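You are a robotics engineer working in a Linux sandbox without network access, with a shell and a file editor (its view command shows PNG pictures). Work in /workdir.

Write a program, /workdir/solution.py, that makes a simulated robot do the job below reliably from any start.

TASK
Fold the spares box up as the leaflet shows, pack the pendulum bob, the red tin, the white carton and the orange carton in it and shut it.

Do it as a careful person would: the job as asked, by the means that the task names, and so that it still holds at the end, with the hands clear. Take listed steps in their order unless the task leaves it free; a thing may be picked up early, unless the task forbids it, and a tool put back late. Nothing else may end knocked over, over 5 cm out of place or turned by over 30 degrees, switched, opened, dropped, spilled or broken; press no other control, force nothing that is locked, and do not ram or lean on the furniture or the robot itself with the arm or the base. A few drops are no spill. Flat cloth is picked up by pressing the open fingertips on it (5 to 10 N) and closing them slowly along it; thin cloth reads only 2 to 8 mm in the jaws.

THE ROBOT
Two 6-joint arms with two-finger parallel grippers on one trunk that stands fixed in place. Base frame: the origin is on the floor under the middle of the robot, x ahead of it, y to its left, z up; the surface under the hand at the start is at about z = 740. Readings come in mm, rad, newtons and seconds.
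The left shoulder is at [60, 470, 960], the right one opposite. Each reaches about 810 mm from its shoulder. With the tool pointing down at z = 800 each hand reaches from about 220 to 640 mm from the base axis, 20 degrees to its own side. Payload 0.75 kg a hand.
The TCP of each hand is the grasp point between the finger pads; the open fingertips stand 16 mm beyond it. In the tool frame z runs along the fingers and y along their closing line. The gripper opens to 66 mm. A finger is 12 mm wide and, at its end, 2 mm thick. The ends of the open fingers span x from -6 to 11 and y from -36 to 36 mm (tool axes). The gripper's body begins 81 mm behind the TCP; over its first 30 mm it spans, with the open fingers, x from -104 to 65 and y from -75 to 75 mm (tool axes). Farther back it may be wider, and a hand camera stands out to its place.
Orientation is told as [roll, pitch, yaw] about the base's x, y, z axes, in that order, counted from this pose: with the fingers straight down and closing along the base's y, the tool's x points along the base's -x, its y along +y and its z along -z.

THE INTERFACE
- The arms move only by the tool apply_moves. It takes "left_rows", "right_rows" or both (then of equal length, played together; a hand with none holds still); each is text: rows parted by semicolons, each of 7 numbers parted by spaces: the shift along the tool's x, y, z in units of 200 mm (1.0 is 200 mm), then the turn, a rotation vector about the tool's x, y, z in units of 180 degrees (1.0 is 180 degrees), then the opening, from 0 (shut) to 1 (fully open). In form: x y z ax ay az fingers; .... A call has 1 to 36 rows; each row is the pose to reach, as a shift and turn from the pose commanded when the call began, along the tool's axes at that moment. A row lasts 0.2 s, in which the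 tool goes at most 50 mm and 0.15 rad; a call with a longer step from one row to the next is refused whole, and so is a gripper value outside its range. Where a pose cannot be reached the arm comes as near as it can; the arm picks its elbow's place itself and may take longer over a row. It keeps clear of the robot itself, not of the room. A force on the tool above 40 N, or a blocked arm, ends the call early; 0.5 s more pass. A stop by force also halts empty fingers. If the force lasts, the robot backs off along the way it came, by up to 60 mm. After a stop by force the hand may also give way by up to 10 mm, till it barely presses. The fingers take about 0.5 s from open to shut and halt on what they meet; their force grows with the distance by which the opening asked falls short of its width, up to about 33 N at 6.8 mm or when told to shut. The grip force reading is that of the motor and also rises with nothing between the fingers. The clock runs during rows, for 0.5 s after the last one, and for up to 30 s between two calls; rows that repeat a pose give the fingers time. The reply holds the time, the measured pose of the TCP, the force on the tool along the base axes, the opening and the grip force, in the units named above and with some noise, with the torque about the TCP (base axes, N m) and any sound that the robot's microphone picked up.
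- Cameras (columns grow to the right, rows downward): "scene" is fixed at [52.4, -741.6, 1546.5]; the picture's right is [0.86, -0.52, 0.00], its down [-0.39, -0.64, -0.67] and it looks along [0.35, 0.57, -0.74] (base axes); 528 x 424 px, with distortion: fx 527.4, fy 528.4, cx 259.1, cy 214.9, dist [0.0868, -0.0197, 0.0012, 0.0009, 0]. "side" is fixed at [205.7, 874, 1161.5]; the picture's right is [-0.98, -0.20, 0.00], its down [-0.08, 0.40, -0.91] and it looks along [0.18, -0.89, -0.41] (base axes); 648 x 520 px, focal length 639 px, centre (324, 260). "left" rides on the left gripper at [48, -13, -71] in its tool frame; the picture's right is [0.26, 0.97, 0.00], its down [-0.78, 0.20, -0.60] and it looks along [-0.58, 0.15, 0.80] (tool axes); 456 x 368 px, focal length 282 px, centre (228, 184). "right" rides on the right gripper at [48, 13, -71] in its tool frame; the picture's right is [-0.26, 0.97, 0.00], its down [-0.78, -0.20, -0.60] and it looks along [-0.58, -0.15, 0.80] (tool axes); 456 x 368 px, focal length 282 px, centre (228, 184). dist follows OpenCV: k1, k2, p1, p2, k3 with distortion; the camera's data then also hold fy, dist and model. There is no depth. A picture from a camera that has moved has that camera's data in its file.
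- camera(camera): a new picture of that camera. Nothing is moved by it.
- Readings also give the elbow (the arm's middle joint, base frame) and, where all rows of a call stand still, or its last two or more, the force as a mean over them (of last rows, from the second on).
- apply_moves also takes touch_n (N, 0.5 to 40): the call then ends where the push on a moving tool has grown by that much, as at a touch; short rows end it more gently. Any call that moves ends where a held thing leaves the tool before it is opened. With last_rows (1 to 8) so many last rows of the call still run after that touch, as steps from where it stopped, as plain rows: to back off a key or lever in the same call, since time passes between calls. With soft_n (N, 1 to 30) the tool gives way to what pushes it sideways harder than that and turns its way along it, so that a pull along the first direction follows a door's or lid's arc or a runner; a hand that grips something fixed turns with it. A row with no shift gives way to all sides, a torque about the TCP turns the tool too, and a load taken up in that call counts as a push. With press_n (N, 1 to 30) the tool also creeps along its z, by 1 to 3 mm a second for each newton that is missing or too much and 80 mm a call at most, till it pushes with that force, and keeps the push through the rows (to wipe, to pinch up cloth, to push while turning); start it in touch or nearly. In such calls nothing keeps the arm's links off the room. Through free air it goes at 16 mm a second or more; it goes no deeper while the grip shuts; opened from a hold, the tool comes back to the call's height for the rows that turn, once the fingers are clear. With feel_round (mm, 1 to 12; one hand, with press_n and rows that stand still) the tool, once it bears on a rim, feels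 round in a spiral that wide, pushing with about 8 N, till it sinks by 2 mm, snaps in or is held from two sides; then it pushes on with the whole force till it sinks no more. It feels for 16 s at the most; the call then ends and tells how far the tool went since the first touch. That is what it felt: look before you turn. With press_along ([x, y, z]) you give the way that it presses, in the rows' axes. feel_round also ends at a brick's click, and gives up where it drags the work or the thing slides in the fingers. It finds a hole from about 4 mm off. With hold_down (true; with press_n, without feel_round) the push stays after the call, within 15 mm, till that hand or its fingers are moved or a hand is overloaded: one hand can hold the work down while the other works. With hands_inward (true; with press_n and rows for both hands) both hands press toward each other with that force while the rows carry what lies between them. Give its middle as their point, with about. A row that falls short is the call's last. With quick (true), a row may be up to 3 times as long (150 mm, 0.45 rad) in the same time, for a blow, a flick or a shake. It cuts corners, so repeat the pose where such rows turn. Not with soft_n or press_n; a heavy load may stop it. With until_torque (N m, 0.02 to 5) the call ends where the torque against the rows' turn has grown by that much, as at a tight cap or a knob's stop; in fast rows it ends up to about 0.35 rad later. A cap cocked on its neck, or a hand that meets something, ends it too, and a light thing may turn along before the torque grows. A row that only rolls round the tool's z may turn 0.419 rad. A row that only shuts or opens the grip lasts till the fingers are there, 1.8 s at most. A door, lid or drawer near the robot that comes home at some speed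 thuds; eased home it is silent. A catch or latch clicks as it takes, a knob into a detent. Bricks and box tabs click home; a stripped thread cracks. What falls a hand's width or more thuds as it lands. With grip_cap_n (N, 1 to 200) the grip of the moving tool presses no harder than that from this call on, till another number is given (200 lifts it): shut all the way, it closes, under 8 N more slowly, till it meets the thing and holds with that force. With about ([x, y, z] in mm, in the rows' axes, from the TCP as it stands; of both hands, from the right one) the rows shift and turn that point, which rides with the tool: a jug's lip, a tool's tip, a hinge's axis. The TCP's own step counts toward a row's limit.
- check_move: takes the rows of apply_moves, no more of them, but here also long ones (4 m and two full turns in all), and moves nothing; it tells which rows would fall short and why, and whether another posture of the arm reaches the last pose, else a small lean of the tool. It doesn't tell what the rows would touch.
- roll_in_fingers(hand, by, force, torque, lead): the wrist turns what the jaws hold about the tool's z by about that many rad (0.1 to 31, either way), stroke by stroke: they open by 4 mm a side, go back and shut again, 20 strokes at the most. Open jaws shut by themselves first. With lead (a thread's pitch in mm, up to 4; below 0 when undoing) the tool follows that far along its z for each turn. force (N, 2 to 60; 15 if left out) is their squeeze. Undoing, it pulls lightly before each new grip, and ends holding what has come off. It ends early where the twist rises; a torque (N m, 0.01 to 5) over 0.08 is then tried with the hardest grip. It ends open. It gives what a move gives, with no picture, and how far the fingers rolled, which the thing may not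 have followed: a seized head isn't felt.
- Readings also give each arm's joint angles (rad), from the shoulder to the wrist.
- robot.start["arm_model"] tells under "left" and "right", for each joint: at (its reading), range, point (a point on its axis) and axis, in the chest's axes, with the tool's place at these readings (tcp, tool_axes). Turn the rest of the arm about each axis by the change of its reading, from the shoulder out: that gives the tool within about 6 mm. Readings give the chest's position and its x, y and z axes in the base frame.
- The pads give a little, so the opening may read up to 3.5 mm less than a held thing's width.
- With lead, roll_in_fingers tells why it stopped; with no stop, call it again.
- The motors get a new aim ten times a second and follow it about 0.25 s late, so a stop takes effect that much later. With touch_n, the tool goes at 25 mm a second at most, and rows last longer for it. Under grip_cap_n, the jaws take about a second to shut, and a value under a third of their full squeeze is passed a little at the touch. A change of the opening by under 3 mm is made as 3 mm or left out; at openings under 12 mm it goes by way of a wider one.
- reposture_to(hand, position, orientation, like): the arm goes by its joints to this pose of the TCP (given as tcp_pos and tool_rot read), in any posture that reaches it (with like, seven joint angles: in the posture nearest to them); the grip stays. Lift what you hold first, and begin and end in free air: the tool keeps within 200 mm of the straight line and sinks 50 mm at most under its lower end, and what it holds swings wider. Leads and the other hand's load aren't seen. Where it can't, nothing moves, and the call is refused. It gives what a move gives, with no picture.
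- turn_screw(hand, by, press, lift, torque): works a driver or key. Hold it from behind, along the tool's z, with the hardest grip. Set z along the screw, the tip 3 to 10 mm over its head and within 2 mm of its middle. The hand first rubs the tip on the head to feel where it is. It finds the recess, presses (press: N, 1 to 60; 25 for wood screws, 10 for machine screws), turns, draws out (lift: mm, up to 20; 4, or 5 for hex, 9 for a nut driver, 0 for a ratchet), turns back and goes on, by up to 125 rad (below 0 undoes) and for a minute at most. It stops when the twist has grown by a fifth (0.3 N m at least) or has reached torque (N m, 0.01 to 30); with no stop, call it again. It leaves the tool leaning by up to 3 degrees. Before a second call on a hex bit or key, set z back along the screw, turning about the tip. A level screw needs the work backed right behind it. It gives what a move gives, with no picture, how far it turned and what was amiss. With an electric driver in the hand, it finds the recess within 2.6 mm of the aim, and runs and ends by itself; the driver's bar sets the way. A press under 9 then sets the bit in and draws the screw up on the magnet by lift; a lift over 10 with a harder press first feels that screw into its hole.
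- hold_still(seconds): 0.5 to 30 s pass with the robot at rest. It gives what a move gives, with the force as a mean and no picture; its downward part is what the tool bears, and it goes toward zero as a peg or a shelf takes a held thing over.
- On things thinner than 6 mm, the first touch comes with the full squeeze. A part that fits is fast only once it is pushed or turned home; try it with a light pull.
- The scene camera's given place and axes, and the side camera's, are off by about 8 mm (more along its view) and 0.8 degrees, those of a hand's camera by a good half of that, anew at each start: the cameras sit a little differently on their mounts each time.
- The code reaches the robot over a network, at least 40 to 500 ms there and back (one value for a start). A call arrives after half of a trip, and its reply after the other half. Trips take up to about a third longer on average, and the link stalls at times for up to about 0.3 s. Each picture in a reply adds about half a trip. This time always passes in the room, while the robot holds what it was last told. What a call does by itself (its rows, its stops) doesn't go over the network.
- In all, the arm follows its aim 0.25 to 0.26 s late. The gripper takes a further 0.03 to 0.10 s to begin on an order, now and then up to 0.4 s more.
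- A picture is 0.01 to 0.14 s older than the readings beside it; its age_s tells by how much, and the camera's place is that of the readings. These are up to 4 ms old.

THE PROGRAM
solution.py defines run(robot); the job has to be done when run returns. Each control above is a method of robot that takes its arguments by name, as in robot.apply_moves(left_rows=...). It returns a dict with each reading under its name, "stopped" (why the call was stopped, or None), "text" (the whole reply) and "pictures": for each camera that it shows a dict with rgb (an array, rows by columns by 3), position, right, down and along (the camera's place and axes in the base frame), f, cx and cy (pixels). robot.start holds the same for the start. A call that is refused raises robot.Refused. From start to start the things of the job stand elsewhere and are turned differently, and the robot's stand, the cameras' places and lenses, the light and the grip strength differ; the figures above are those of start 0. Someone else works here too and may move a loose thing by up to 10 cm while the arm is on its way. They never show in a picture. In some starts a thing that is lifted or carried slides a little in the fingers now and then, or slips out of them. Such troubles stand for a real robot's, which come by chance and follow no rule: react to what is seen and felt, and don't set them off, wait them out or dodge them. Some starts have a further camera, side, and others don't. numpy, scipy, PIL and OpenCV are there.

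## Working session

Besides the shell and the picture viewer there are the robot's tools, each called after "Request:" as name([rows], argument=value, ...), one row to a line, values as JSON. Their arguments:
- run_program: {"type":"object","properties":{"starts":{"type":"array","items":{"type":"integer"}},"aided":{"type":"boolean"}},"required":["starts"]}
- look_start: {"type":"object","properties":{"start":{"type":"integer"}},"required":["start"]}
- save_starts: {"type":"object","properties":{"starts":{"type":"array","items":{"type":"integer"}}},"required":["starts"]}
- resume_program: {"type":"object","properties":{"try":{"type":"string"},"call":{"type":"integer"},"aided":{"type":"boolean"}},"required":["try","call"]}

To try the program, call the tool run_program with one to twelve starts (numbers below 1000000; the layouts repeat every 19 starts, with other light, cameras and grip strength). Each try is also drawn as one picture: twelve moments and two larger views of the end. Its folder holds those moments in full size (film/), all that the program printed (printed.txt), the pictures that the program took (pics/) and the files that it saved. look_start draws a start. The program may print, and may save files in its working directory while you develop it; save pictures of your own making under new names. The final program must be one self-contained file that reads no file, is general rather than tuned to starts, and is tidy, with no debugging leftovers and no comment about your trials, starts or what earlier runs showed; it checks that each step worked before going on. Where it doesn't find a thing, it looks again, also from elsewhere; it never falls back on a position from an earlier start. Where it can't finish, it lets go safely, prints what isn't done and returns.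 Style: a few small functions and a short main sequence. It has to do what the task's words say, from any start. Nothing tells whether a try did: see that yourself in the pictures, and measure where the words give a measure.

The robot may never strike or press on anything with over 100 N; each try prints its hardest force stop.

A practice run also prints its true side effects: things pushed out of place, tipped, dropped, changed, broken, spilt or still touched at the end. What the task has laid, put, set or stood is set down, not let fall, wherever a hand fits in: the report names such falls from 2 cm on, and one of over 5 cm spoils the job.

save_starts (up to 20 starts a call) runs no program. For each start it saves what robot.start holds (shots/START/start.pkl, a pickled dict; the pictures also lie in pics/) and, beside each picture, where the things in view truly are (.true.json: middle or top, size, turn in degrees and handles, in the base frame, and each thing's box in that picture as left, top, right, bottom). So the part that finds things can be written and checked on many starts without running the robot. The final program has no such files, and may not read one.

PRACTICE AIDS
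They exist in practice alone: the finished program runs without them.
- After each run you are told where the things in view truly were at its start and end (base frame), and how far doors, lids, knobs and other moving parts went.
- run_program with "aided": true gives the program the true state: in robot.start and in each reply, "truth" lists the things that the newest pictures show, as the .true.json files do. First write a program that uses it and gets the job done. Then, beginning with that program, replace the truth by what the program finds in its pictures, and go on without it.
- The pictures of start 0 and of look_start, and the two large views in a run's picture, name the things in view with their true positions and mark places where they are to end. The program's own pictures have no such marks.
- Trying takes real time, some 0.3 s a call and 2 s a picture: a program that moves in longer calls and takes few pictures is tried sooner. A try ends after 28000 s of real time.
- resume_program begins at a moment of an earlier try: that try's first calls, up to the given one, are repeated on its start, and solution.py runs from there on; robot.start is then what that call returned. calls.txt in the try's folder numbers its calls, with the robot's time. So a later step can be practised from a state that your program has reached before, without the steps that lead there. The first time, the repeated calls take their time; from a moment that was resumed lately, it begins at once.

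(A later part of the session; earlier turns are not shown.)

```bash
cd /workdir && cat src/core.py
```

```text
import re
from collections import Counter, namedtuple
from itertools import islice, product

import numpy as np
import cv2
from scipy.spatial.transform import Rotation

DEG = np.pi / 180
X, Y, Z = np.eye(3)
TABLE = 740.0
JOINTS = [0, 1, 3, 4, 5, 6]
GAP = 66.0
TIP = np.array([2.7, 0.0, 16.0])
STIFFNESS = np.array([82, 295, 283, 46, 60, 15])
STAND = (180, 842)
REST = {"left": (320, 400, 960), "right": (300, -570, 980)}
HULL = np.array([(x, y, z) for y0, z, xs in ((36, 16, (-2, 8)), (75, -75, (-30, 35)), (25, -65, (65,)), (25, -90, (-104,)), (30, -200, (-30, 30)))
                 for x in xs for y in (-y0, y0)], float)
Row = namedtuple("Row", "aim grip sense wanted load")
Spot = namedtuple("Spot", "T grip load", defaults=[np.zeros(6)])


def vec(*a):
    return np.array(a, float)


def unit(a):
    return a / np.linalg.norm(a)


def turn(axis, degrees):
    return cv2.Rodrigues(unit(vec(*axis)) * degrees * DEG)[0]


def cos_sin(degrees):
    return np.cos(degrees * DEG), np.sin(degrees * DEG)


def heading(way):
    return np.arctan2(way[1], way[0]) / DEG


def lean(toward, degrees):
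    """The way that fingers point when they lean by so much from straight down, their tips toward a direction."""
    return unit(toward * (1, 1, 0)) * np.sin(degrees * DEG) - Z * np.cos(degrees * DEG)


def rotvec(R):
    return Rotation.from_matrix(R).as_rotvec()


def frame(p=(0, 0, 0), R=np.eye(3)):
    T = np.eye(4)
    T[:3, :3], T[:3, 3] = R, p
    return T


def twist(x):
    return frame(x[:3], cv2.Rodrigues(vec(*x[3:6]))[0])


def untwist(T):
    return np.r_[T[:3, 3], rotvec(T[:3, :3])]


def camera_frame(picture):
    axes = np.column_stack([picture[name] for name in ("right", "down", "along")])
    return frame(picture["position"], Rotation.from_matrix(axes).as_matrix())


def inv(T):
    return frame(-T[:3, :3].T @ T[:3, 3], T[:3, :3].T)


def put(T, points):
    return np.asarray(points, float) @ T[:3, :3].T + T[:3, 3]


def about(point, R):
    return frame(point - R @ point, R)


def blend(A, B, t):
    R = A[:3, :3] @ cv2.Rodrigues(t * rotvec(A[:3, :3].T @ B[:3, :3]))[0]
    return frame(A[:3, 3] + t * (B[:3, 3] - A[:3, 3]), R)


def clear_of_stand(T):
    points = put(T, HULL)
    return bool(np.all((points[:, 0] > STAND[0]) | (points[:, 2] > STAND[1])))


class Arm:
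    """One arm: its kinematics, the errors of its readings, and moves that allow for joint friction."""

    def __init__(self, rig, side):
        model = rig.robot.start["arm_model"][side]
        chest = vec(*rig.robot.start["chest position"])
        self.rig, self.side = rig, side
        self.zero = vec(*model["at"])[JOINTS]
        self.limits = np.array(model["range"])[JOINTS]
        self.points = np.array(model["point"])[JOINTS] + chest
        self.axes = np.array([unit(vec(*a)) for a in np.array(model["axis"])[JOINTS]])
        self.home = frame(model["tcp"] + chest, Rotation.from_matrix(np.array(model["tool_axes"]).T).as_matrix())
        self.errors = np.zeros(17)
        self.mount = inv(self.forward(self.q)[0]) @ camera_frame(rig.robot.start["pictures"][side])
        self.row = Row(self.q, 1.0, np.zeros(6), self.q, np.zeros(6))

    def read(self, key):
        return self.rig.last[f"{self.side}_{key}"]

    @property
    def q(self):
        return vec(*self.read("joint angles"))[JOINTS]

    @property
    def grip(self):
        return self.row.grip

    @property
    def pose(self):
        return self.truly(self.q)[0]

    @property
    def width(self):
        return self.read("grip_width")

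    def tip(self, finger=0):
        return tip_of(self.pose, self.width / GAP, finger)

    def out_to(self, point):
        """The level way from the shoulder to a point."""
        return (point - self.points[1]) * (1, 1, 0)

    def truly(self, q, errors=None):
        """Where the tool really is at readings q, and its Jacobian: the errors are joint offsets, then the shoulder's shift and tilt."""
        errors = self.errors if errors is None else errors
        T, J, _ = self.forward(q + errors[:6])
        return frame(self.points[1]) @ twist([*errors[6:11], 0]) @ frame(-self.points[1]) @ T, J

    def eye(self, q, errors=None):
        """Where the hand's camera really is at readings q: the last six errors are those of its mount."""
        errors = self.errors if errors is None else errors
        return self.truly(q, errors)[0] @ self.mount @ twist(errors[11:])

    def forward(self, q):
        T, points, axes = np.eye(4), np.zeros((6, 3)), np.zeros((6, 3))
        for j in range(6):
            points[j], axes[j] = put(T, self.points[j]), T[:3, :3] @ self.axes[j]
            T = T @ about(self.points[j], cv2.Rodrigues(self.axes[j] * (q[j] - self.zero[j]))[0])
        T = T @ self.home
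        return T, np.vstack([np.cross(axes, T[:3, 3] - points).T, axes.T]), points

    def solve(self, goal, q):
        """Joint readings near q that put the tool truly at goal, and what is left over in mm."""
        weight = vec(1, 1, 1, 150, 150, 150)
        for _ in range(40):
            T, J = self.truly(q)
            miss = weight * np.r_[goal[:3, 3] - T[:3, 3], rotvec(goal[:3, :3] @ T[:3, :3].T)]
            if np.linalg.norm(miss) < 0.05:
                break
            J = J * weight[:, None]
            dq = np.linalg.solve(J.T @ J + 20 * np.eye(6), J.T @ miss)
            q = np.clip(q + dq * min(1, 0.3 / np.abs(dq).max()), self.limits[:, 0] + 0.04, self.limits[:, 1] - 0.04)
        return q, np.linalg.norm(miss)

    def lag(self, q, sense, press=0):
        """By how much each joint trails its aim when it has last moved in the given sense; pressing down takes weight off the gears."""
        points = self.forward(q)[2]
        reach, borne = np.linalg.norm((points[4] - points[1])[:2]) / 500, max(0.2, abs(1 - press / 14))
        return sense * vec(3, 12 * reach * borne, 8.5 * borne, 4.5, 4.5, 4.5) / 1000 + vec(0, -2 * reach, 0, 0, -1, 0) / 1000

    def plan(self, way, step, spin, slack):
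        """Rows along straight lines through way, a list of Spots."""
        rows = [self.row]
        last = Spot(self.truly(self.row.wanted)[0], self.grip, self.row.load)
        for goal in way:
            count = max(rows_between(last.T, goal.T, step, spin), int(np.ceil(np.linalg.norm((goal.load - last.load)[:3]) / 10)))
            for t in np.arange(1, count + 1) / count:
                q, miss = self.solve(blend(last.T, goal.T, t), rows[-1].wanted)
                if miss > slack:
                    raise Stuck(f"the {self.side} hand cannot reach {goal.T[:3, 3].round()}")
                rows += self.onward(rows[-1], q, last.grip + t * (goal.grip - last.grip), last.load + t * (goal.load - last.load))
            last = goal
        return rows[1:]

    def onward(self, row, q, grip, load=np.zeros(6)):
        """The rows after a row that bring the joints to q while the tool pushes with a load."""
        sense = np.clip(row.sense + (q - row.wanted) / 0.001, -1, 1)
        aim = q + self.lag(q, sense, -load[2]) + self.truly(q)[1].T @ load / 1000 / STIFFNESS
        return self.toward(row.aim, Row(aim, grip, sense, q, load))

    def toward(self, aim, row):
        """Rows that are short enough, from an aim to a row."""
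        parts = rows_between(self.forward(aim)[0], self.forward(row.aim)[0], 46, 8)
        return [row._replace(aim=aim + share * (row.aim - aim)) for share in np.arange(1, parts + 1) / parts]

    def text(self, rows):
        back, lines = inv(self.forward(self.row.aim)[0]), []
        for row in rows:
            T = back @ self.forward(row.aim)[0]
            lines.append(" ".join(f"{x:.6f}" for x in [*T[:3, 3] / 200, *rotvec(T[:3, :3]) / np.pi, np.clip(row.grip, 0, 1)]))
        return ";".join(lines)

    def move(self, *way, **options):
        return self.rig.move({self: way}, **options)

    def posture(self, T, near=None):
        """Joint readings that put the tool at T with the wrist well inside its range, or None."""
        q = vec(heading(self.out_to(T[:3, 3])) * DEG * self.axes[0, 2], 0.5, 1.4, 0, 1.2, 0)
        tilt = self.truly(q)[0][:3, :3].T @ T[:3, :3]
        q[5] = np.arctan2(tilt[1, 0] - tilt[0, 1], tilt[0, 0] + tilt[1, 1]) * np.sign(self.axes[5] @ self.home[:3, 2])
        q, miss = self.solve(T, q if near is None else near)
        return q if miss < 1 and q[4] > 0.3 and abs(q[5]) < 2.9 and clear_of_stand(T) else None

    def strain(self, *way):
        """How far the wrist has to twist to follow a way; infinite if it is out of reach."""
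        q, most = None, 0
        for spot in way:
            q = self.posture(spot.T, q)
            if q is None:
                return np.inf
            most = max(most, abs(q[5]))
        return most

    def reaches(self, *way):
        return self.strain(*way) < np.inf

    def swing(self, row, goal, grip):
        """The rows after a row that turn the joints evenly to goal, but do not let the tool sag."""
        rows, (A, B) = [row], (self.truly(q)[0] for q in (row.wanted, goal))
        count = max(rows_between(A, B, 36, 7), int(abs(goal - row.wanted).max() / 0.13))
        for t in np.arange(1, count + 1) / count:
            q = row.wanted + t * (goal - row.wanted)
            q = self.solve(raised(Spot(self.truly(q)[0], 0), A[2, 3] + t * (B[2, 3] - A[2, 3])).T, q)[0]
            rows += self.onward(rows[-1], q, row.grip + t * (grip - row.grip))
        return rows[1:]

    def rest(self):
        self.fly(Spot(frame(REST[self.side], aimed(Y)), 1))
        self.rig.abroad.discard(self)

    def travel(self, *way, over=None, stay=False):
        """Fly somewhere, once the other arm is out of the way; that one may stay if it has said so."""
        for arm in self.rig.abroad - {self}:
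            arm.rest()
        self.rig.abroad = set() if stay else {self}
        self.fly(*way, over=over)

    def fly(self, *way, over=None):
        """Move through free air, above the box or above a given height."""
        over = self.rig.headroom if over is None else over
        if not self.reaches(*way):
            raise Stuck(f"the {self.side} hand cannot reach {way[-1].T[:3, 3].round()}")
        for _ in range(2):
            rows = self.plan([raised(Spot(self.truly(self.row.wanted)[0], self.grip), over)], 36, 7, np.inf)
            q = self.posture(way[0].T)
            for spot in (raised(way[0], over), *way):
                near = self.posture(spot.T, q)
                if near is not None:
                    rows, q = rows + self.swing(rows[-1], near, spot.grip), near
            if self.rig.play({self: rows}, free=True):
                return
        raise Stuck(f"the {self.side} arm is blocked")


def raised(spot, height):
    return spot._replace(T=frame(Z * max(height - spot.T[2, 3], 0)) @ spot.T)


def rows_between(A, B, step, spin):
    shift, angle = np.linalg.norm(B[:3, 3] - A[:3, 3]), np.linalg.norm(rotvec(A[:3, :3].T @ B[:3, :3]))
    return int(max(shift / step, angle / (spin * DEG))) + 1


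class Stuck(Exception):
    """The job cannot go on."""


class Rig:
    """The robot with its two arms and its newest readings."""

    def __init__(self, robot):
        self.robot, self.last, self.headroom, self.heard = robot, robot.start, TABLE + 100, ""
        self.left, self.right = Arm(self, "left"), Arm(self, "right")
        self.abroad = {self.left, self.right}

    def move(self, ways, step=30, spin=6, free=False, **options):
        """Take the arms along their ways together; in free air a way may fall short."""
        return self.play({arm: arm.plan(way, step, spin, np.inf if free else 12) for arm, way in ways.items()}, free, **options)

    def play(self, plans, free, **options):
        """Play the arms' rows; false if a force stopped them. A stop sets the aims of both arms to where they are."""
        moved = list(plans)
        while any(plans.values()):
            length = min(36, max(map(len, plans.values())))
            part = {arm: (rows + [rows[-1] if rows else arm.row] * length)[:length] for arm, rows in plans.items()}
            self.last = self.robot.apply_moves(**{f"{arm.side}_rows": arm.text(rows) for arm, rows in part.items()}, **options)
            self.heard += str(self.last.get("heard", ""))
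            stopped = self.last["stopped"]
            slipped = re.search(r"row (\d+).*held thing", stopped or "")
            done = int(slipped[1]) if slipped else length
            for arm, rows in part.items():
                arm.row, plans[arm] = rows[done - 1], plans[arm][done:]
            for arm in (self.left, self.right) if stopped else ():
                if slipped:
                    plans[arm] = arm.toward(arm.q, arm.row) + plans.get(arm, [])
                arm.row = arm.row._replace(aim=arm.q, wanted=arm.q, load=np.zeros(6))
            if stopped and not slipped:
                return False
        for arm in moved if free else ():
            arm.row = arm.row._replace(aim=arm.q + arm.lag(arm.q, arm.row.sense), wanted=arm.q, load=np.zeros(6))
        return True


def hand(tip, R, grip, finger=0, push=np.zeros(3)):
    """The Spot that puts a fingertip at tip, pushing with a force: finger is +1 or -1 along the tool's y, or 0 for their middle."""
    lever = R @ (TIP + Y * finger * (grip * GAP / 2 + 0.8))
    return Spot(frame(tip - lever, R), grip, np.r_[push, np.cross(lever, push)])


def tip_of(T, grip, finger=0):
    return put(T, TIP + Y * finger * (grip * GAP / 2 + 0.8))


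def aimed(closing, pointing=-Z):
    """The tool's axes for fingers that point as given and close as nearly as can be along closing."""
    z = unit(pointing)
    y = unit(closing - (closing @ z) * z)
    return np.column_stack([np.cross(y, z), y, z])


def note(*args):
    note.hook(*args)


note.hook = lambda *args: None
```

```bash
cd /workdir && cat src/fold.py
```

```text
from carry import *

LIFTS = {"inner wall": (0, 142.3, 47.2), "left side": (86.5, -30, 49.5), "right side": (-86.5, -30, 49.5)}
WALLS = {"front wall": ((0, 83, 12), X, 8.5), "left side": ((87.5, -20, 22), Y, 3), "right side": ((-87.5, -20, 22), Y, 3)}
WIDEST = GAP + 1.6
SKEW = -3
FAR_SIDE, NEAR_SIDE, BACK_EARS, FRONT, ROLLING, PACKING = (362, -170), (382, -170), (368, -172), (368, -100), (368, -22), (368, 45)


def slide(job, goal, place, opening):
    """Press two fingertips on a place of the box and slide it to a goal."""
    arm, box = job.right, job.box

    def spot(T, lift=0, push=np.zeros(3)):
        R = T[:3, :3] @ aimed(flip * Y, lean(X, slant))
        return hand(put(T, (*place, CARD + 1 + lift)), R, opening / GAP, 0, push)
    for slant, flip in product((12, 24, 36), (1, -1)):
        if arm.strain(spot(box.T, 80), spot(box.T), spot(goal), spot(goal, 80)) < 2.5:
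            break
    arm.travel(spot(box.T, 80))
    arm.move(spot(box.T, 10), spot(box.T), spot(box.T, 0, -13 * Z), step=20)
    on_box, aim, onward = put(inv(box.T), arm.tip()), box.T, goal
    for _ in range(3):
        short = (put(goal, on_box) - arm.tip()) * (1, 1, 0)
        if aim is not box.T:
            if np.linalg.norm(short) < 4:
                break
            onward = frame(short * min(1, 15 / np.linalg.norm(short))) @ aim
        pull = 5 * short / max(np.linalg.norm(short), 5)
        arm.move(*[spot(blend(aim, onward, t), 0, pull - 13 * Z) for t in np.linspace(0.1, 1, 10)], step=10, spin=3)
        aim = onward
    aim = frame((arm.tip() - put(goal, on_box)) * (1, 1, 0)) @ goal
    arm.move(spot(aim, 0, -13 * Z), spot(aim), spot(aim, 12), spot(aim, 80), step=20, free=True)
    job.know(Box(aim, box.angles))


class Hold:
    """A hand that holds the box by one of its upright walls."""

    def __init__(self, arm, box, wall, slant):
        self.arm, self.box, self.wall = arm, box, wall
        self.point, along, self.thickness = WALLS[wall]
        self.R = min((aimed(flip * np.cross(Z, along), lean(along, slant)) for flip in (1, -1)),
                     key=lambda R: arm.strain(hand(box.at(*self.point), box.T[:3, :3] @ R, 0.5)))

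    def __enter__(self):
        self.arm.travel(self.spot(0.55, 85), stay=True)
        self.arm.move(self.spot(0.55), self.spot(0.55), *[self.spot(0)] * 4, step=16)
        note("hold", self.arm)
        if not 0.25 < self.arm.width / self.thickness < 1.7:
            self.__exit__()
            raise Stuck(f"the {self.wall} could not be gripped")
        return self

    def __exit__(self, *_):
        self.arm.move(self.spot(0), *[self.spot(0.55)] * 3, self.spot(0.55, 85), step=20, free=True)
        self.arm.rest()

    def spot(self, grip=0, lift=0, tilt=0, press=0):
        """The hand's Spot, with the box tilted about its back edge."""
        T = frame(Z * (lift + tilt / 20)) @ self.box.T @ about(-86.5 * Y, turn(X, tilt))
        return hand(put(T, self.point), T[:3, :3] @ self.R, grip, 0, -Z * press)

    def drag(self, place, yaw=0):
        self.box = Box(frame((*place, TABLE), turn(Z, yaw)), self.box.angles)
        self.arm.move(self.spot(), self.spot(press=8), step=10, spin=3)
        return self.box.T


def place_box(job, place):
    """Bring the box to a working place and square it: by a side once one is up; until then a big turn is tried by the far back ear."""
    walls = [name for name in ("right side", "left side") if job.box.angles[name] > 70]
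    for attempt in range(7):
        askew = abs(SKEW - heading(job.box.along(1, 0, 0)))
        if np.linalg.norm(job.box.T[:2, 3] - place) < max(12, 4 * attempt) and (askew < 4 + attempt or attempt > 2 and not walls):
            return
        if walls:
            with Hold(job.right, job.box, walls[0], 10) as hold:
                job.know(Box(hold.drag(place, SKEW), job.box.angles))
        else:
            by_ear = askew > 8 and attempt < 2 and job.box.angles["left side"] < 3
            slide(job, frame((*place, TABLE), turn(Z, SKEW)), *(((111, -112), 42) if by_ear else ((0, -10), 60)))
        job.see(job.right, -30)
    raise Stuck("the box could not be brought into reach")


class Straddle:
    """A hand astride a crease: the heel finger pins the flat card inside it, the other one works the panel outside."""

    def __init__(self, arm, box, name):
        *place, self.length = LIFTS[name]
        out = np.cross(Z, PANELS[name].axis)
        self.arm, self.name, self.out = arm, name, box.along(*out)
        self.H = box.T @ frame((*place, 0), np.column_stack([out, np.cross(Z, out), Z]))
        strains = {}
        for self.heel in (1, -1):
            strains[self.heel] = arm.strain(self.spot(10, -4, 60), self.spot(10, 25, 60))
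        self.heel = min(strains, key=strains.get)

    def axes(self, tilt):
        return aimed(-self.heel * self.out, lean(self.out, tilt))

    def spot(self, inside, tilt, width, squeeze=0, height=CARD, press=0, pull=0):
        push = -Z * press * np.interp(tilt, (20, 45), (1, 0.7)) - self.out * pull
        spot = hand(put(self.H, (-inside, 0, height)), self.axes(tilt), max(width - 1.6, 0) / GAP, self.heel, push)
        return spot._replace(grip=max(spot.grip - squeeze / GAP, 0))

    def edge(self, inside, angle):
        """How far the panel's edge is from the heel, and at what tilt."""
        c, s = cos_sin(angle)
        x, z = inside + self.length * c + 1.5 * s, self.length * s - 1.5 * c - 1.5
        return np.hypot(x, z), np.arctan2(z, x) / DEG


def pinch_up(fingers, last, pin=None):
    """Pinch a flat panel between its edge and the heel, which creeps on to last mm inside the crease, and roll the hand over the heel."""
    arm, length, spot = fingers.arm, fingers.length, fingers.spot
    first, press = min(WIDEST - length - 4, 16), 18
    wide, (pull, firm) = first + length + 4, (10, 14) if pin else (2, 11.5)

    def go(*way, **options):
        return pin.bear(arm, way, **options) if pin else arm.move(*way, **options)
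    arm.travel(spot(first, -4, wide, height=75))
    arm.move(spot(first, -4, wide, height=12), spot(first, -4, wide), spot(first, -4, wide, press=14), step=14)
    go(*[spot(first + (last - first) * t, 1.5 * t - 4, wide + (length + last - wide) * t, 4 * t, press=press, pull=pull * t / 2) for t in np.linspace(0.2, 1, 5)])
    for angle in (0, 2, 6, 11, 17, 23, 29, 35, 40, 45):
        tighter = arm.read("grasp_force") < firm and arm.width + 1.6 > length + 1.5
        press = max(min(press, press + 30 - np.linalg.norm(arm.read("wrist_force"))), 12)
        width, tilt = fingers.edge(last, angle)
        calm = go(spot(last, max(tilt, -2.5), width, press=press, pull=pull)._replace(grip=arm.grip - tighter * 3.1 / GAP))
        if not calm or angle > 5 and arm.read("grasp_force") < 1.5:
            break
    note(f"rolled {angle} {press:.0f}", arm)
    free = spot(last + 4, tilt, WIDEST, height=9)
    go(*[spot(last, tilt, arm.width + 1.6, height=height)._replace(grip=arm.grip) for height in (CARD, 6)], free, free, step=8)
    arm.move(free._replace(T=frame(Z * 55) @ free.T @ frame(-Z * 25)), free=True)


class Pin:
    """A hand that pins the base with its fingertips, leaning back out of the other one's way."""

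    def __init__(self, arm, box, v, slant):
        back = box.along(0, 1 if arm.side == "left" else -1, 0)
        R = aimed(np.cross(Z, back), lean(-back, slant))
        self.arm, self.at = arm, box.at(0, v, CARD + 5 * np.sin(slant * DEG))
        self.R = max((R, R @ turn(Z, 180)), key=lambda axes: axes[2, 0])

    def __enter__(self):
        self.arm.travel(self.lifted(95), stay=True)
        self.arm.move(self.lifted(10), self.lifted(0), self.against(np.zeros(3)), step=20)
        return self

    def __exit__(self, *_):
        self.arm.move(self.lifted(0), self.lifted(15), self.lifted(110), step=20, free=True)
        self.arm.rest()

    def lifted(self, height):
        return hand(self.at + Z * height, self.R, 0.3)

    def against(self, force):
        """The Spot that takes most of a force which the other hand puts on the blank."""
        return hand(self.at, self.R, 0.3, 0, -0.7 * force * (1, 1, 0) - Z * 16)

    def bear(self, arm, way, **options):
        """Let the other arm work along a way, and push back meanwhile."""
        return arm.rig.move({arm: way, self.arm: [self.against(spot.load[:3]) for spot in way]}, **options)


def sweep(fingers, pin, angle, goal):
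    """Push a raised side far over with the outer finger and keep it there, so that it springs back upright."""
    arm, length = fingers.arm, fingers.length

    def spot(bend, clear=0, lift=0, push=1):
        c, s = cos_sin(bend)
        lever = np.interp(bend, (angle, 100), (length, length - 12))
        x, z = (length if bend < 90 else lever) * c + 1.5 * s, max(length * s - 13, 2) if bend < 90 else lever * s + 1.5 - 1.5 * c
        force = push * fingers.H[:3, :3] @ vec(-6.5 * (s if bend > 90 else 1), 0, 6.5 * min(c, 0))
        return hand(put(fingers.H, (x + clear, 0, z + lift)), fingers.axes(0), np.interp(bend, (30, 80), (0.95, 0.5)), -fingers.heel, force)
    arm.travel(spot(angle, 7, 80, 0))
    arm.move(spot(angle, 7, 0, 0), spot(angle, 0, 0, 0), step=14)
    pin.bear(arm, [spot(bend) for bend in np.linspace(angle, goal, 21)])
    note("swept", arm)
    arm.rig.robot.hold_still(seconds=30)
    pin.bear(arm, [spot(bend, push=0) for bend in np.linspace(goal, 60, 8)])
    arm.move(spot(60, 5, 60, 0), free=True)


def fold_side(job, name, place, goal):
    """Pinch a side up until a finger gets behind it, and sweep it over."""
    ears = {name.replace("side", end): (-12, 0, 12) for end in ("front ear", "back ear")}
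    for _ in range(3):
        place_box(job, place)
        with Pin(job.left, job.box, 60, 40) as pin:
            job.see(job.right, -60)
            for _ in range(4):
                if job.box.angles[name] < 15:
                    pinch_up(Straddle(job.right, job.box, name), 7, pin)
                    job.see(job.right, -60, {name: (0, 16, 36)})
            if job.box.angles[name] >= 15:
                sweep(Straddle(job.right, job.box, name), pin, job.box.angles[name], goal)
        job.see(job.right, -20, {name: (0, 84, 108), **ears})
        if job.box.angles[name] > 74:
            return
    raise Stuck(f"the {name} is not folded up")


def twist_ear(arm, pin, box, name):
    """Take an ear loosely between the fingers and twist it round, far enough for it to spring back square."""
    u, v = np.sign(PANELS[name].outline[0])
    hinge, start = box.at(88 * u, 83.3 * v, 24), box.angles[name]

    def spot(bend, width, lift=0):
        c, s = cos_sin(bend)
        R = aimed(flip * box.along(u * c, v * s, 0), lean(arm.out_to(hinge), slant))
        return hand(hinge + box.along(-42 * u * s, 42 * v * c, lift), R, width / GAP)
    for slant, flip in product(range(0, 30, 5), (1, -1)):
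        way = [spot(bend, 8) for bend in np.linspace(start, 160, 24)]
        if arm.reaches(spot(start, 48, 65), *way):
            break
    arm.travel(spot(start, 48, 65))
    arm.move(spot(start, 48), spot(start, 28), spot(start, 8), spot(start, 8), step=14)
    pin.bear(arm, way, spin=7.5)
    note("twisted", arm)
    pin.bear(arm, [spot(bend, 8) for bend in np.linspace(150, 82, 11)] + [spot(82, 24)] * 2, spin=7.5)
    arm.move(spot(82, 24, 65), free=True)


def fold_ears(job, end, arm, pin, v):
    """Fold both ears at one end of the box in."""
    with pin:
        job.see(arm, v)
        for name in (f"left {end} ear", f"right {end} ear"):
            for _ in range(3):
                if job.box.angles[name] < 55:
                    twist_ear(arm, pin, job.box, name)
                    job.see(arm, v, {name: (-10, 78, 78)})
            if job.box.angles[name] < 55:
                raise Stuck(f"the {name} is not folded in")


def lift_inner_wall(job):
    for _ in range(6):
        if job.box.angles["inner wall"] + job.box.angles["wall top"] > 9:
            return
        place_box(job, BACK_EARS)
        pinch_up(Straddle(job.right, job.box, "inner wall"), 4)
        job.see(job.right, 60, {"inner wall": (0, 12, 32)})
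    raise Stuck("the front could not be lifted")


def true_side(arm, pin, box, name):
    """Push a side that has sprung outward upright again with the shut fingers."""
    start, point = box.angles[name], (np.sign(PANELS[name].crease[0]) * 134, 45)
    out = arm.out_to(put(box.frames()[name], (*point, 0)))

    def spot(bend, clear=0, lift=0, push=0):
        T = box.bent({name: bend}).frames()[name]
        return hand(put(T, (*point, -8.5 - clear)) + R[:, 2] * 18 + Z * lift, R, 0, 0, T[:3, 2] * push)
    for slant, toward, yaw in product(range(0, 46, 9), (out, -X), (90, 120, 60, 150, 30, 180, 0)):
        R = aimed(turn(Z, yaw) @ out, lean(toward, slant))
        way = [spot(bend, push=1.5) for bend in np.linspace(start, 94, 5)]
        if arm.reaches(spot(start, 16, 60), spot(start, 16), *way[::2], spot(78, 0, 70)):
            break
    arm.travel(spot(start, 12, 60))
    arm.move(spot(start, 12), spot(start), step=20)
    pin.bear(arm, way)
    note("trued", arm)
    pin.bear(arm, [spot(bend) for bend in np.linspace(94, 78, 5)])
    arm.move(spot(78, 2, 30), spot(78, 2, 70), free=True)


class Front:
    """A hand at the front wall, its fingers closing across it."""

    def __init__(self, arm, box, *trial):
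        self.box, strains = box, {}
        for self.outer in (1, -1):
            strains[self.outer] = arm.strain(self.spot(*trial))
        self.outer = min(strains, key=strains.get)

    def spot(self, place, finger, width, slant, aside, push=(0, 0)):
        """The Spot with the outer (+1) or inner (-1) fingertip at a place, given as v and height."""
        v = self.box.along(0, 1, 0)
        R = aimed(self.outer * v, turn(v, -aside) @ lean(-v, slant))
        return hand(self.box.at(0, *place), R, max(width - 1.6, 0) / GAP, finger * self.outer, self.box.along(0, *push))


def scoop_front(arm, pin, box):
    """Scoop the front up by its raised edge and stand it up."""
    spot = Front(arm, box, (88, 85), 1, 36, 28, 15).spot

    def rising(bend, push=1):
        c, s = cos_sin(bend)
        push *= np.interp(bend, (15, 40, 90), (6, 4, 3))
        below = np.interp(bend, (5, 45), (8, 17))
        return spot((86.5 + 102 * c - below * np.interp(bend, (60, 90), (0.5, -0.1)), max(102 * s - below, 1)), 1, 36, 28, bend / 6, (-push, 0))
    arm.travel(spot((195, 70), 1, 36, 28, 0))
    arm.move(spot((195, 10), 1, 36, 28, 0), spot((195, 1), 1, 36, 28, 0), spot((195, 1), 1, 36, 28, 0, (0, -1)), step=14)
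    pin.bear(arm, [spot((185, 1), 1, 36, 28, 0, (-2, -1)), rising(5)], step=4)
    note("scoop", arm)
    pin.bear(arm, [rising(bend) for bend in (5, 5.5, 6, 7, 8, 9, 10.5, 12, *range(14, 97, 2))])
    note("up", arm)
    pin.bear(arm, [rising(bend, 0) for bend in range(90, 45, -8)])
    arm.move(spot((160, 125), 1, 36, 28, 8), free=True)


def crease_top(arm, box):
    """Take the inner wall and the wall's narrow top between the jaws, down on the table, clamp them flat and bend them over together."""
    front, start = Front(arm, box, (133, 3), -1, 5, 0, 0), box.angles["front wall"] - 2

    def sleeve(bend, width, back=0, press=0):
        return front.spot(vec(86.5, 1.5) + 49 * vec(*cos_sin(bend)) + back * vec(*cos_sin(60)), 0, width, 30, 0, (0, -press))

    def tilted(tilt, press=0):
        return front.spot((133.5, CARD), -1, 4.6, -tilt, 0, (0, -press))._replace(grip=0)
    arm.travel(sleeve(start, 54, 70))
    arm.move(sleeve(start, 54), sleeve(start, 30), sleeve(start, 9, -1), step=14)
    note("narrow", arm)
    arm.move(*[sleeve(start * (1 - t), 9, -1, 9 * t * t) for t in np.linspace(0, 1, 10)])
    note("flat", arm)
    arm.move(*[tilted(-30, 9)] * 5)
    note("clamp", arm)
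    arm.move(*[tilted(tilt, 11) for tilt in (-15, 0, 12, 24, 33)], spin=3)
    note("bent", arm)
    clamped = 1.2 < arm.width < 4.5 and arm.read("grasp_force") > 8
    arm.rig.robot.hold_still(seconds=20)
    arm.move(tilted(0), front.spot((123, 15), -1, 30, 0, 0), spin=4, free=True)
    arm.move(front.spot((121, 105), -1, 30, 0, 0), free=True)
    return clamped


def roll_front(arm, pin, box):
    """Stand the front wall up, roll the inner wall over the ears with the inner finger and squeeze it home."""
    front = Front(arm, box, (88, 85), 1, 36, 28, 8)

    def spot(place, finger, width, slant, push=(0, 0)):
        return front.spot(place, finger, width, slant, 8, push)

    def rolling(bend, ahead):
        c, s = cos_sin(bend)
        v, z = vec(80, 53) + 36 * vec(-s, c) + 1.5 * vec(c, s)
        slant = np.interp(bend, (90, 130), (34, 0))
        return spot((v, z - ahead), -1, (88 - v) / cos_sin(slant)[0], slant, (0, -6 * s))

    def standing(bend, push=0, back=0, lift=0):
        c, s = cos_sin(bend)
        corner = vec(86.5 + back, 1.5 + lift) + 49 * vec(c, s) + 1.5 * vec(s, -c)
        return spot(np.maximum(corner - 10 * vec(*cos_sin(max(bend, 48))), 2), 1, 64, 42, (-push, 0))
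    start = max(box.angles["front wall"] - 6, 8)
    arm.travel(standing(start, 0, 24, 90))
    arm.move(standing(start, 0, 24), standing(start, 0, 8), step=14)
    pin.bear(arm, [standing(bend, np.interp(bend, (start, start + 12, 86), (0, 6, 3))) for bend in np.linspace(start, 86, 26)])
    pin.bear(arm, [spot((54, 74), -1, 49, 42, (-2, 0)), spot((48, 62), -1, 53, 38, (-2, -1))], step=4)
    note("stood", arm)
    bend, ahead = 90, 0
    for _ in range(14):
        height = put(inv(box.T), arm.tip(-front.outer))[2]
        reached = 90 + np.arcsin(np.clip((54 - height) / 36, 0, 1)) / DEG
        if height < 24:
            break
        ahead = np.clip(ahead + (3 if reached < bend - 4 else -1), 0, 14)
        bend = reached + 12
        pin.bear(arm, [rolling(bend, ahead)], step=5, spin=3)
        note("roll", arm)
    wide = arm.width + 6
    pin.bear(arm, [spot((90, 16), 1, wide, 0), spot((90, 6), 1, wide, 0, (0, -2))], step=4)
    note("low", arm)
    pin.bear(arm, [spot((88, 6), 1, width, 0) for width in (*np.linspace(wide, 0, 12), 0, 0, 0, 0)])
    note("squeeze", arm)
    arm.move(*[spot((88, 6), 1, 0, 0, (0, -press)) for press in (18, 18, 18, 0)])
    note("wiped", arm)
    arm.move(spot((84, 7), 0, 10, 0), *[spot((80, 10), 0, 40, 0)] * 2, step=3)
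    note("release", arm)
    arm.move(spot((80, 110), 0, 60, 0), free=True)


def press_home(arm, box):
    """Press on the front wall's top, which drives the tabs into their slots."""
    def spot(lift, press=0):
        return hand(box.at(0, 82, 53 + lift), R, 0.6, 0, -Z * press)
    for slant, flip in product((0, 10, 20), (1, -1)):
        R = aimed(flip * box.along(1, 0, 0), lean(box.along(0, -1, 0), slant))
        if arm.strain(spot(50), spot(-15)) < 2:
            break
    arm.travel(spot(50))
    arm.move(spot(8), spot(0, 4), spot(-2, 12), spot(-2, 20), spot(-2, 20), step=10)
    note("home", arm)
    arm.move(spot(0), spot(50), free=True)


def stand_front(job):
    """Bend the front wall up from the base."""
    for _ in range(3):
        lift_inner_wall(job)
        place_box(job, FRONT)
        with Pin(job.right, job.box, -35, 30) as pin:
            job.see(job.left, 90)
            scoop_front(job.left, pin, job.box)
        job.see(job.left, 90, {"front wall": (0, 42, 60), "inner wall": (0, 14, 34)})
        if job.box.angles["front wall"] > 25:
            return
    raise Stuck("the front wall could not be raised")


def bend_top(job):
    """Bend the front wall's narrow top over."""
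    for _ in range(3):
        place_box(job, ROLLING)
        job.see(job.left, 90)
        if crease_top(job.left, job.box):
            return job.see(job.left, 90, {"front wall": (6, 13, 20), "wall top": (56, 64, 68), "inner wall": (8, 13, 18)})
        job.see(job.left, 90, {"front wall": (0, 20, 48), "wall top": (0, 30, 64), "inner wall": (0, 14, 34)})
    raise Stuck("the front wall's top could not be bent")


def roll_in(job):
    """Set the sides upright and roll the inner wall in; the front wall stays up only once the inner wall is down."""
    place_box(job, ROLLING)
    with Pin(job.right, job.box, -35, 30) as pin:
        job.see(job.left, 90)
        for name in ("left side", "right side"):
            if job.box.angles[name] < 83:
                true_side(job.left, pin, job.box, name)
                job.see(job.left, 90, {name: (70, 84, 94)})
        roll_front(job.left, pin, job.box)
    job.see(job.left, 60, {"front wall": (10, 89, 90), "wall top": (50, 82, 82), "inner wall": (10, 98, 98)})
    return job.box.angles["front wall"] > 82


def fold_front(job):
    stand_front(job)
    bend_top(job)
    job.rig.heard = ""
    if not any(roll_in(job) for _ in range(5)):
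        raise Stuck("the inner wall could not be rolled in")
    for _ in range(4):
        press_home(job.left, job.box)
        if "click" in job.rig.heard:
            break
        with Hold(job.left, job.box, "front wall", 20) as hold:
            job.left.move(*[hold.spot(press=18)] * 4)
            note("again", job.left)
    square = dict.fromkeys(["left side", "right side", "left front ear", "right front ear", "front wall"], 89.3)
    job.know(job.box.bent({**square, "wall top": 82, "inner wall": 97}))
```

```bash
cd /workdir && cat src/lid.py src/look.py src/main.py src/head.txt
```

```text
from fold import *

TIPPING = [(14, 0), (28, 0), (42, 0), (56, 0), (70, 0), (84, 0), (92, 0), (92, 6), (84, 0), (70, 0), (56, 0), (42, 0), (28, 0), (14, 0), (0, 0)]


def raise_lid(job):
    """Tip the box onto its back and forward again, which leaves the back wall and the lid raised."""
    for _ in range(4):
        place_box(job, FRONT)
        with Hold(job.right, job.box, "front wall", -5) as hold:
            for tilt, press in TIPPING:
                job.right.move(hold.spot(tilt=tilt, press=press), spin=4)
                note(f"tipped {tilt} {press}", job.right)
            job.know(job.box.bent({"back wall": 30, "lid": 12}))
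        job.see(job.right, -120, {"back wall": (0, 30, 52), "lid": (0, 12, 32)})
        if job.box.angles["back wall"] + job.box.angles["lid"] > 28:
            return
    raise Stuck("the lid could not be raised")


def twist_tab(arm, box, name, point, aslant, goal, rise):
    """Grip a wing or the flap at a point and twist it far round, so that it springs back square; the lid is let rise meanwhile."""
    start = box.angles[name]

    def spot(bend, width, back=0, lift=0):
        up = rise * max(bend, 0) / goal
        T = box.bent({name: bend, "back wall": box.angles["back wall"] + up, "lid": box.angles["lid"] + 0.7 * up}).frames()[name]
        pointing = T[:3, :3] @ turn(Z, slant) @ Y
        return hand(put(T, (*point, CARD / 2)) - back * pointing + Z * lift, aimed(flip * T[:3, 2], pointing), width / GAP)
    for slant, flip in product(aslant * vec(1, 0.7, 1.3, 0.4, 0), (1, -1)):
        way = [spot(bend, 0) for bend in np.linspace(start, goal, 24)]
        if arm.reaches(spot(start, 40, 40, 40), spot(start, 40, 40), *way):
            break
    arm.travel(spot(start, 40, 40, 40), spot(start, 40, 40))
    arm.move(spot(start, 40), *[spot(start, 0)] * 4, step=14)
    note("grip", arm)
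    end = start
    if 0.8 < arm.width < 6:
        arm.move(*way, spin=7.5)
        note("twisted", arm)
        arm.rig.robot.hold_still(seconds=30)
        end = 0.55 * goal - 3
        arm.move(*[spot(bend, 0) for bend in np.linspace(goal - 7, end, 10)], spin=7.5)
    arm.move(*[spot(end, 26)] * 2, spin=7.5)
    arm.move(spot(end, 26, 50), free=True)


TABS = {"left lid wing": ((365, -55), (114, -268), 15, 165, 23), "right lid wing": ((385, -55), (-114, -268), -20, 165, 0),
        "lid flap": ((372, -55), (20, -324), -25, 142, -1.7)}


def fold_tabs(job):
    """Fold the lid's wings and flap, and draw the box to where it is packed."""
    lid = {"back wall": (0, 28, 52), "lid": (0, 13, 32)}
    with Hold(job.left, job.box, "front wall", 20) as hold:
        for name, (place, point, aslant, goal, rise) in TABS.items():
            square = 0.55 * goal
            job.know(Box(hold.drag(place), job.box.angles))
            job.see(job.right, -200)
            for _ in range(3):
                if job.box.angles[name] < square - 12:
                    twist_tab(job.right, job.box, name, point, aslant, goal, rise)
                    job.see(job.right, -200, {name: (-10, square, 110), **lid})
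            if job.box.angles[name] < square - 12:
                raise Stuck(f"the {name} is not folded")
        job.right.rest()
        job.know(Box(hold.drag(PACKING), job.box.angles))
    job.see(job.left, 0)


class Lid:
    """Spots at which the right hand pushes the lid and the left one steadies the box or tucks the flap in."""

    def __init__(self, job):
        self.box, self.u, self.v = job.box, job.box.along(1, 0, 0), job.box.along(0, 1, 0)
        self.flip = min((1, -1), key=lambda flip: job.left.strain(hand(self.box.at(0, 84, 48), aimed(flip * self.v, lean(-self.v, 45)), 0)))

    def push(self, wall, lid, along, pitch, force=0, clear=0):
        """Two fingertips on the lid's back, so far along it, with the back wall and the lid at these angles."""
        T = self.box.bent({"back wall": wall, "lid": lid}).frames()["lid"]
        R = max((aimed(flip * self.u, lean(self.v, 90 - pitch)) for flip in (1, -1)), key=lambda axes: axes[2, 0])
        return hand(put(T, (0, -135.7 - along, -4 - clear)), R, 0.3, 0, T[:3, 2] * force)

    def steady(self, back=0, push=(0, 0)):
        """The fingers astride the front wall's outer edge."""
        R = aimed(self.flip * self.v, turn(Z, 15) @ lean(-self.v, 45))
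        return hand(self.box.at(0, 83.5, 47.5) - back * R[:, 2], R, 11 / GAP, 0, self.box.along(0, *push))

    def tuck(self, lid, flap, force=0, clear=0):
        """A fingertip on the flap's face."""
        T = self.box.bent({"back wall": 90, "lid": lid, "lid flap": flap}).frames()["lid flap"]
        return hand(put(T, (0, -322.7, -clear)), aimed(self.flip * self.v, lean(-self.v, 36)), 0, -self.flip, -self.v * force)


def steady_box(arm, lid):
    arm.travel(lid.steady(60), stay=True)
    arm.move(lid.steady(10), lid.steady(), lid.steady(0, (0, -6)), lid.steady(0, (-2, -10)), step=10)
    note("steady", arm)


def come_behind(arm, lid, spot):
    """Bring the pushing hand to a Spot from behind the lid."""
    arm.travel(spot._replace(T=frame(-70 * lid.v + 15 * Z) @ spot.T))
    arm.move(spot, step=14)


def prop_lid(job, more):
    """Push the lid far over by its end, so that it stays steep enough for the hand to get at its hinge."""
    left, right, lid = job.left, job.right, Lid(job)
    start, goal = vec(job.box.angles["back wall"], job.box.angles["lid"]), vec(78 + more, 52 + more / 2)

    def spot(share, clear=0):
        wall, top = start + share * (goal - start)
        return lid.push(wall, top, 122, max((wall + top) / 2 - 15, 20), 1.5 * (clear == 0), clear)
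    steady_box(left, lid)
    come_behind(right, lid, spot(0, 12))
    right.move(*[spot(share) for share in np.linspace(0, 1, 12)], step=10)
    note("push far", right)
    job.rig.robot.hold_still(seconds=30)
    right.move(*[spot(share, 2) for share in np.linspace(1, 0.3, 8)], spot(0.15, 20), step=10)
    right.move(spot(0, 20)._replace(T=frame(-70 * lid.v + 15 * Z) @ spot(0, 20).T), free=True)
    left.move(lid.steady(), lid.steady(18), lid.steady(60), step=10, free=True)
    job.know(job.box.bent({"back wall": 45, "lid": 35}))
    left.rest()


def shut_lid(job):
    """Push the back wall up, then the lid over, steering the flap inside the front wall; false if the lid does not go down."""
    left, right, lid = job.left, job.right, Lid(job)
    wall, top = job.box.angles["back wall"], job.box.angles["lid"]
    steady_box(left, lid)
    come_behind(right, lid, lid.push(wall, top, 26, np.clip(wall + top - 40, 28, 36), clear=12))
    for way in [push for push in PUSHES if push[0] > wall + 8]:
        right.move(lid.push(*way), step=8)
        note(f"push {way[:3]}", right)
    left.move(lid.steady(), lid.steady(18), step=10)
    job.rig.move({right: [lid.push(90, 68, 92, 60, 3)], left: [lid.tuck(68, 80, 0, 20)]}, step=4)
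    left.move(lid.tuck(68, 80), lid.tuck(68, 108, 4), step=4)
    note("tuck", left)
    job.rig.move({right: [lid.push(90, angle, 92, 60, 4) for angle in (71, 74, 77, 80)], left: [lid.tuck(angle, 108, 4) for angle in (71, 74, 77, 80)]},
                 step=4)
    note("tucked", left)
    left.move(lid.tuck(78, 90, 0, 30), raised(lid.tuck(78, 90, 0, 60), TABLE + 130), step=8, free=True)
    right.move(lid.push(90, 86, 92, 60, 5), step=4)
    for force in range(5, 26, 4):
        right.move(lid.push(90, 90, 92, 60, force), step=4)
        note("pressed", right)
        height = right.tip()[2] - TABLE
        if height < 51.5 or height > 66 and force > 5:
            break
    job.rig.robot.hold_still(seconds=10)
    right.move(lid.push(90, 90, 92, 60), lid.push(90, 90, 92, 60, 0, 10), step=4)
    right.move(lid.push(90, 90, 92, 60, 0, 90), free=True)
    left.rest()
    return height < 58


PUSHES = [(58, 36, 24, 36, 2), (75, 34, 20, 38, 4), (90, 36, 20, 42, 6), (90, 44, 24, 45, 6), (90, 50, 42, 50, 5), (90, 58, 55, 55, 4),
          (90, 58, 75, 58, 3), (90, 60, 95, 60, 3), (90, 62, 92, 60, 3)]


def shut(job):
    def slope():
        return job.box.angles["back wall"] + job.box.angles["lid"]
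    job.see(job.right, -100)
    for attempt in range(6):
        if slope() < 64:
            prop_lid(job, min(5 * attempt, 10))
            job.see(job.right, -100, {"back wall": (10, 40, 64), "lid": (10, 30, 64)})
            continue
        down = shut_lid(job)
        job.see(job.right, 0, {"back wall": (20, 88 if down else 52, 90), "lid": (20, 92 if down else 54, 95)})
        if down and slope() > 165:
            return job.right.rest()
    raise Stuck("the lid is not shut")
from things import *

HANDY = {"left": vec(340, 260, 950), "right": vec(340, -400, 950)}
TURNS = [(-70, 10, -20), (-60, -10, 25), (-25, 30, 0), (-10, -15, -30), (10, -15, 30), (25, 30, 0), (60, -10, -25), (70, 10, 20)]


class Job:
    """The robot, its cameras, and what it knows of the box."""

    def __init__(self, robot):
        self.rig = Rig(robot)
        self.left, self.right = self.rig.left, self.rig.right
        self.gains = {name: cast_of(picture["rgb"]) for name, picture in robot.start["pictures"].items()}
        self.box = None

    def view(self, name):
        return View(self.rig.robot.camera(camera=name)["pictures"][name], self.gains[name], getattr(self.rig, name, None))

    def look(self, arm, target, turns, distance=330):
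        """Views of a target between the open fingers, with the wrist at about each yaw, pitch and roll."""
        views, sight = [], arm.mount[:3, :3] @ turn(X, 6) @ Z
        for yaw, pitch, roll in turns:
            R = turn(Z, heading(arm.out_to(target)) + yaw) @ turn(Y, pitch) @ turn(X, roll) @ aimed(Y)
            wish = np.clip(target - R @ (sight * distance + arm.mount[:3, 3]), (280, -999, self.rig.headroom + 30), (470, 999, 1150))
            for retreat in np.arange(0, 0.8, 0.08):
                place = wish + retreat * (HANDY[arm.side] - wish)
                swivel = Rotation.align_vectors([unit(target - place - R @ arm.mount[:3, 3])], [R @ sight])[0].as_matrix()
                spot = Spot(frame(place, swivel @ R), 1)
                if arm.reaches(spot):
                    arm.travel(spot)
                    views.append(self.view(arm.side))
                    break
        return views

    def know(self, box):
        self.box = box
        self.rig.headroom = max(np.vstack(box.outlines())[:, 2].max() + 50, TABLE + 100)

    def see(self, arm, v, doubts=()):
        """Look at the box about v and bring its place and creases up to date; doubts gives creases' least, likely and greatest angles."""
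        doubts = dict(doubts)
        self.know(self.box.bent({name: angles[1] for name, angles in doubts.items()}))
        box, views = self.box, []
        for turns in ([(-35, 12, 0), (35, 12, 0)], [(0, 25, 0), (60, 5, 15)], [(-60, 5, -15), (0, -10, 0)]):
            views = views[-1:] + self.look(arm, box.at(0, v, 20), turns)
            for lost in (False, True):
                box = search_box(views, self.box.angles) if lost else box
                fit = refit(views, box, {name: angles[::2] for name, angles in doubts.items()})
                card, mat = overlap(views, fit.box)
                note("see", fit, card, mat, lost)
                if sum(fit.matched.values()) > 90 and mat < 0.012 * card:
                    return self.know(Box(level(fit.box.T), fit.box.angles))
        raise Stuck("the box is not to be seen as it should be")


def calibrate_arms(job):
    """Learn from the flat blank how far the arms' readings are off."""
    for _ in range(3):
        sightings = []
        for arm, v in ((job.right, -40), (job.left, 20)):
            fits = [(view, fit_box([view], search_box([view]), FREE)) for view in job.look(arm, job.box.at(0, v, 0), TURNS, 310)]
            note("sighted", fits)
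            sightings += [(view, fit) for view, fit in fits if sum(fit.matched.values()) > 60]
        while min(sum(view.arm is arm for view, _ in sightings) for arm in (job.left, job.right)) >= 4:
            box, misses = calibrate(sightings)
            if misses.max() < 2:
                job.know(box)
                note("calibrated", misses)
                return
            del sightings[misses.argmax()]
    raise Stuck("the flat blank is not to be found")


def find_blank(job):
    views = [job.view("scene"), job.view("right")]
    job.know(search_box(views + job.look(job.right, vec(400, -280, TABLE), [(-30, 10, 0), (30, 10, 0)], 400)))
    calibrate_arms(job)
from lid import *


def fold_sides(job):
    job.see(job.right, -30)
    place_box(job, FAR_SIDE)
    calibrate_arms(job)
    fold_side(job, "left side", FAR_SIDE, 146)
    fold_side(job, "right side", NEAR_SIDE, 139)


def fold_all_ears(job):
    place_box(job, BACK_EARS)
    fold_ears(job, "back", job.right, Pin(job.left, job.box, 60, 40), -70)
    lift_inner_wall(job)
    place_box(job, FRONT)
    fold_ears(job, "front", job.left, Pin(job.right, job.box, -35, 30), 90)


STEPS = [find_blank, clear_table, fold_sides, fold_all_ears, fold_front, raise_lid, fold_tabs, pack, shut]


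def let_go(rig):
    for arm in (rig.left, rig.right):
        loose = Spot(arm.pose, max(arm.grip, min(arm.width / GAP + 0.2, 1)))
        arm.move(loose, loose, raised(loose, rig.headroom + 30), step=20, free=True)


def run(robot):
    job = Job(robot)
    for number, step in enumerate(STEPS):
        try:
            step(job)
        except (Stuck, robot.Refused) as reason:
            print(f"Stopped, as {reason}. Not done:", ", ".join(left.__name__.replace("_", " ") for left in STEPS[number:]))
            return let_go(job.rig)
    print("The box is folded, packed and shut.")
"""Fold the spares box up, pack four things in it and shut it."""
```

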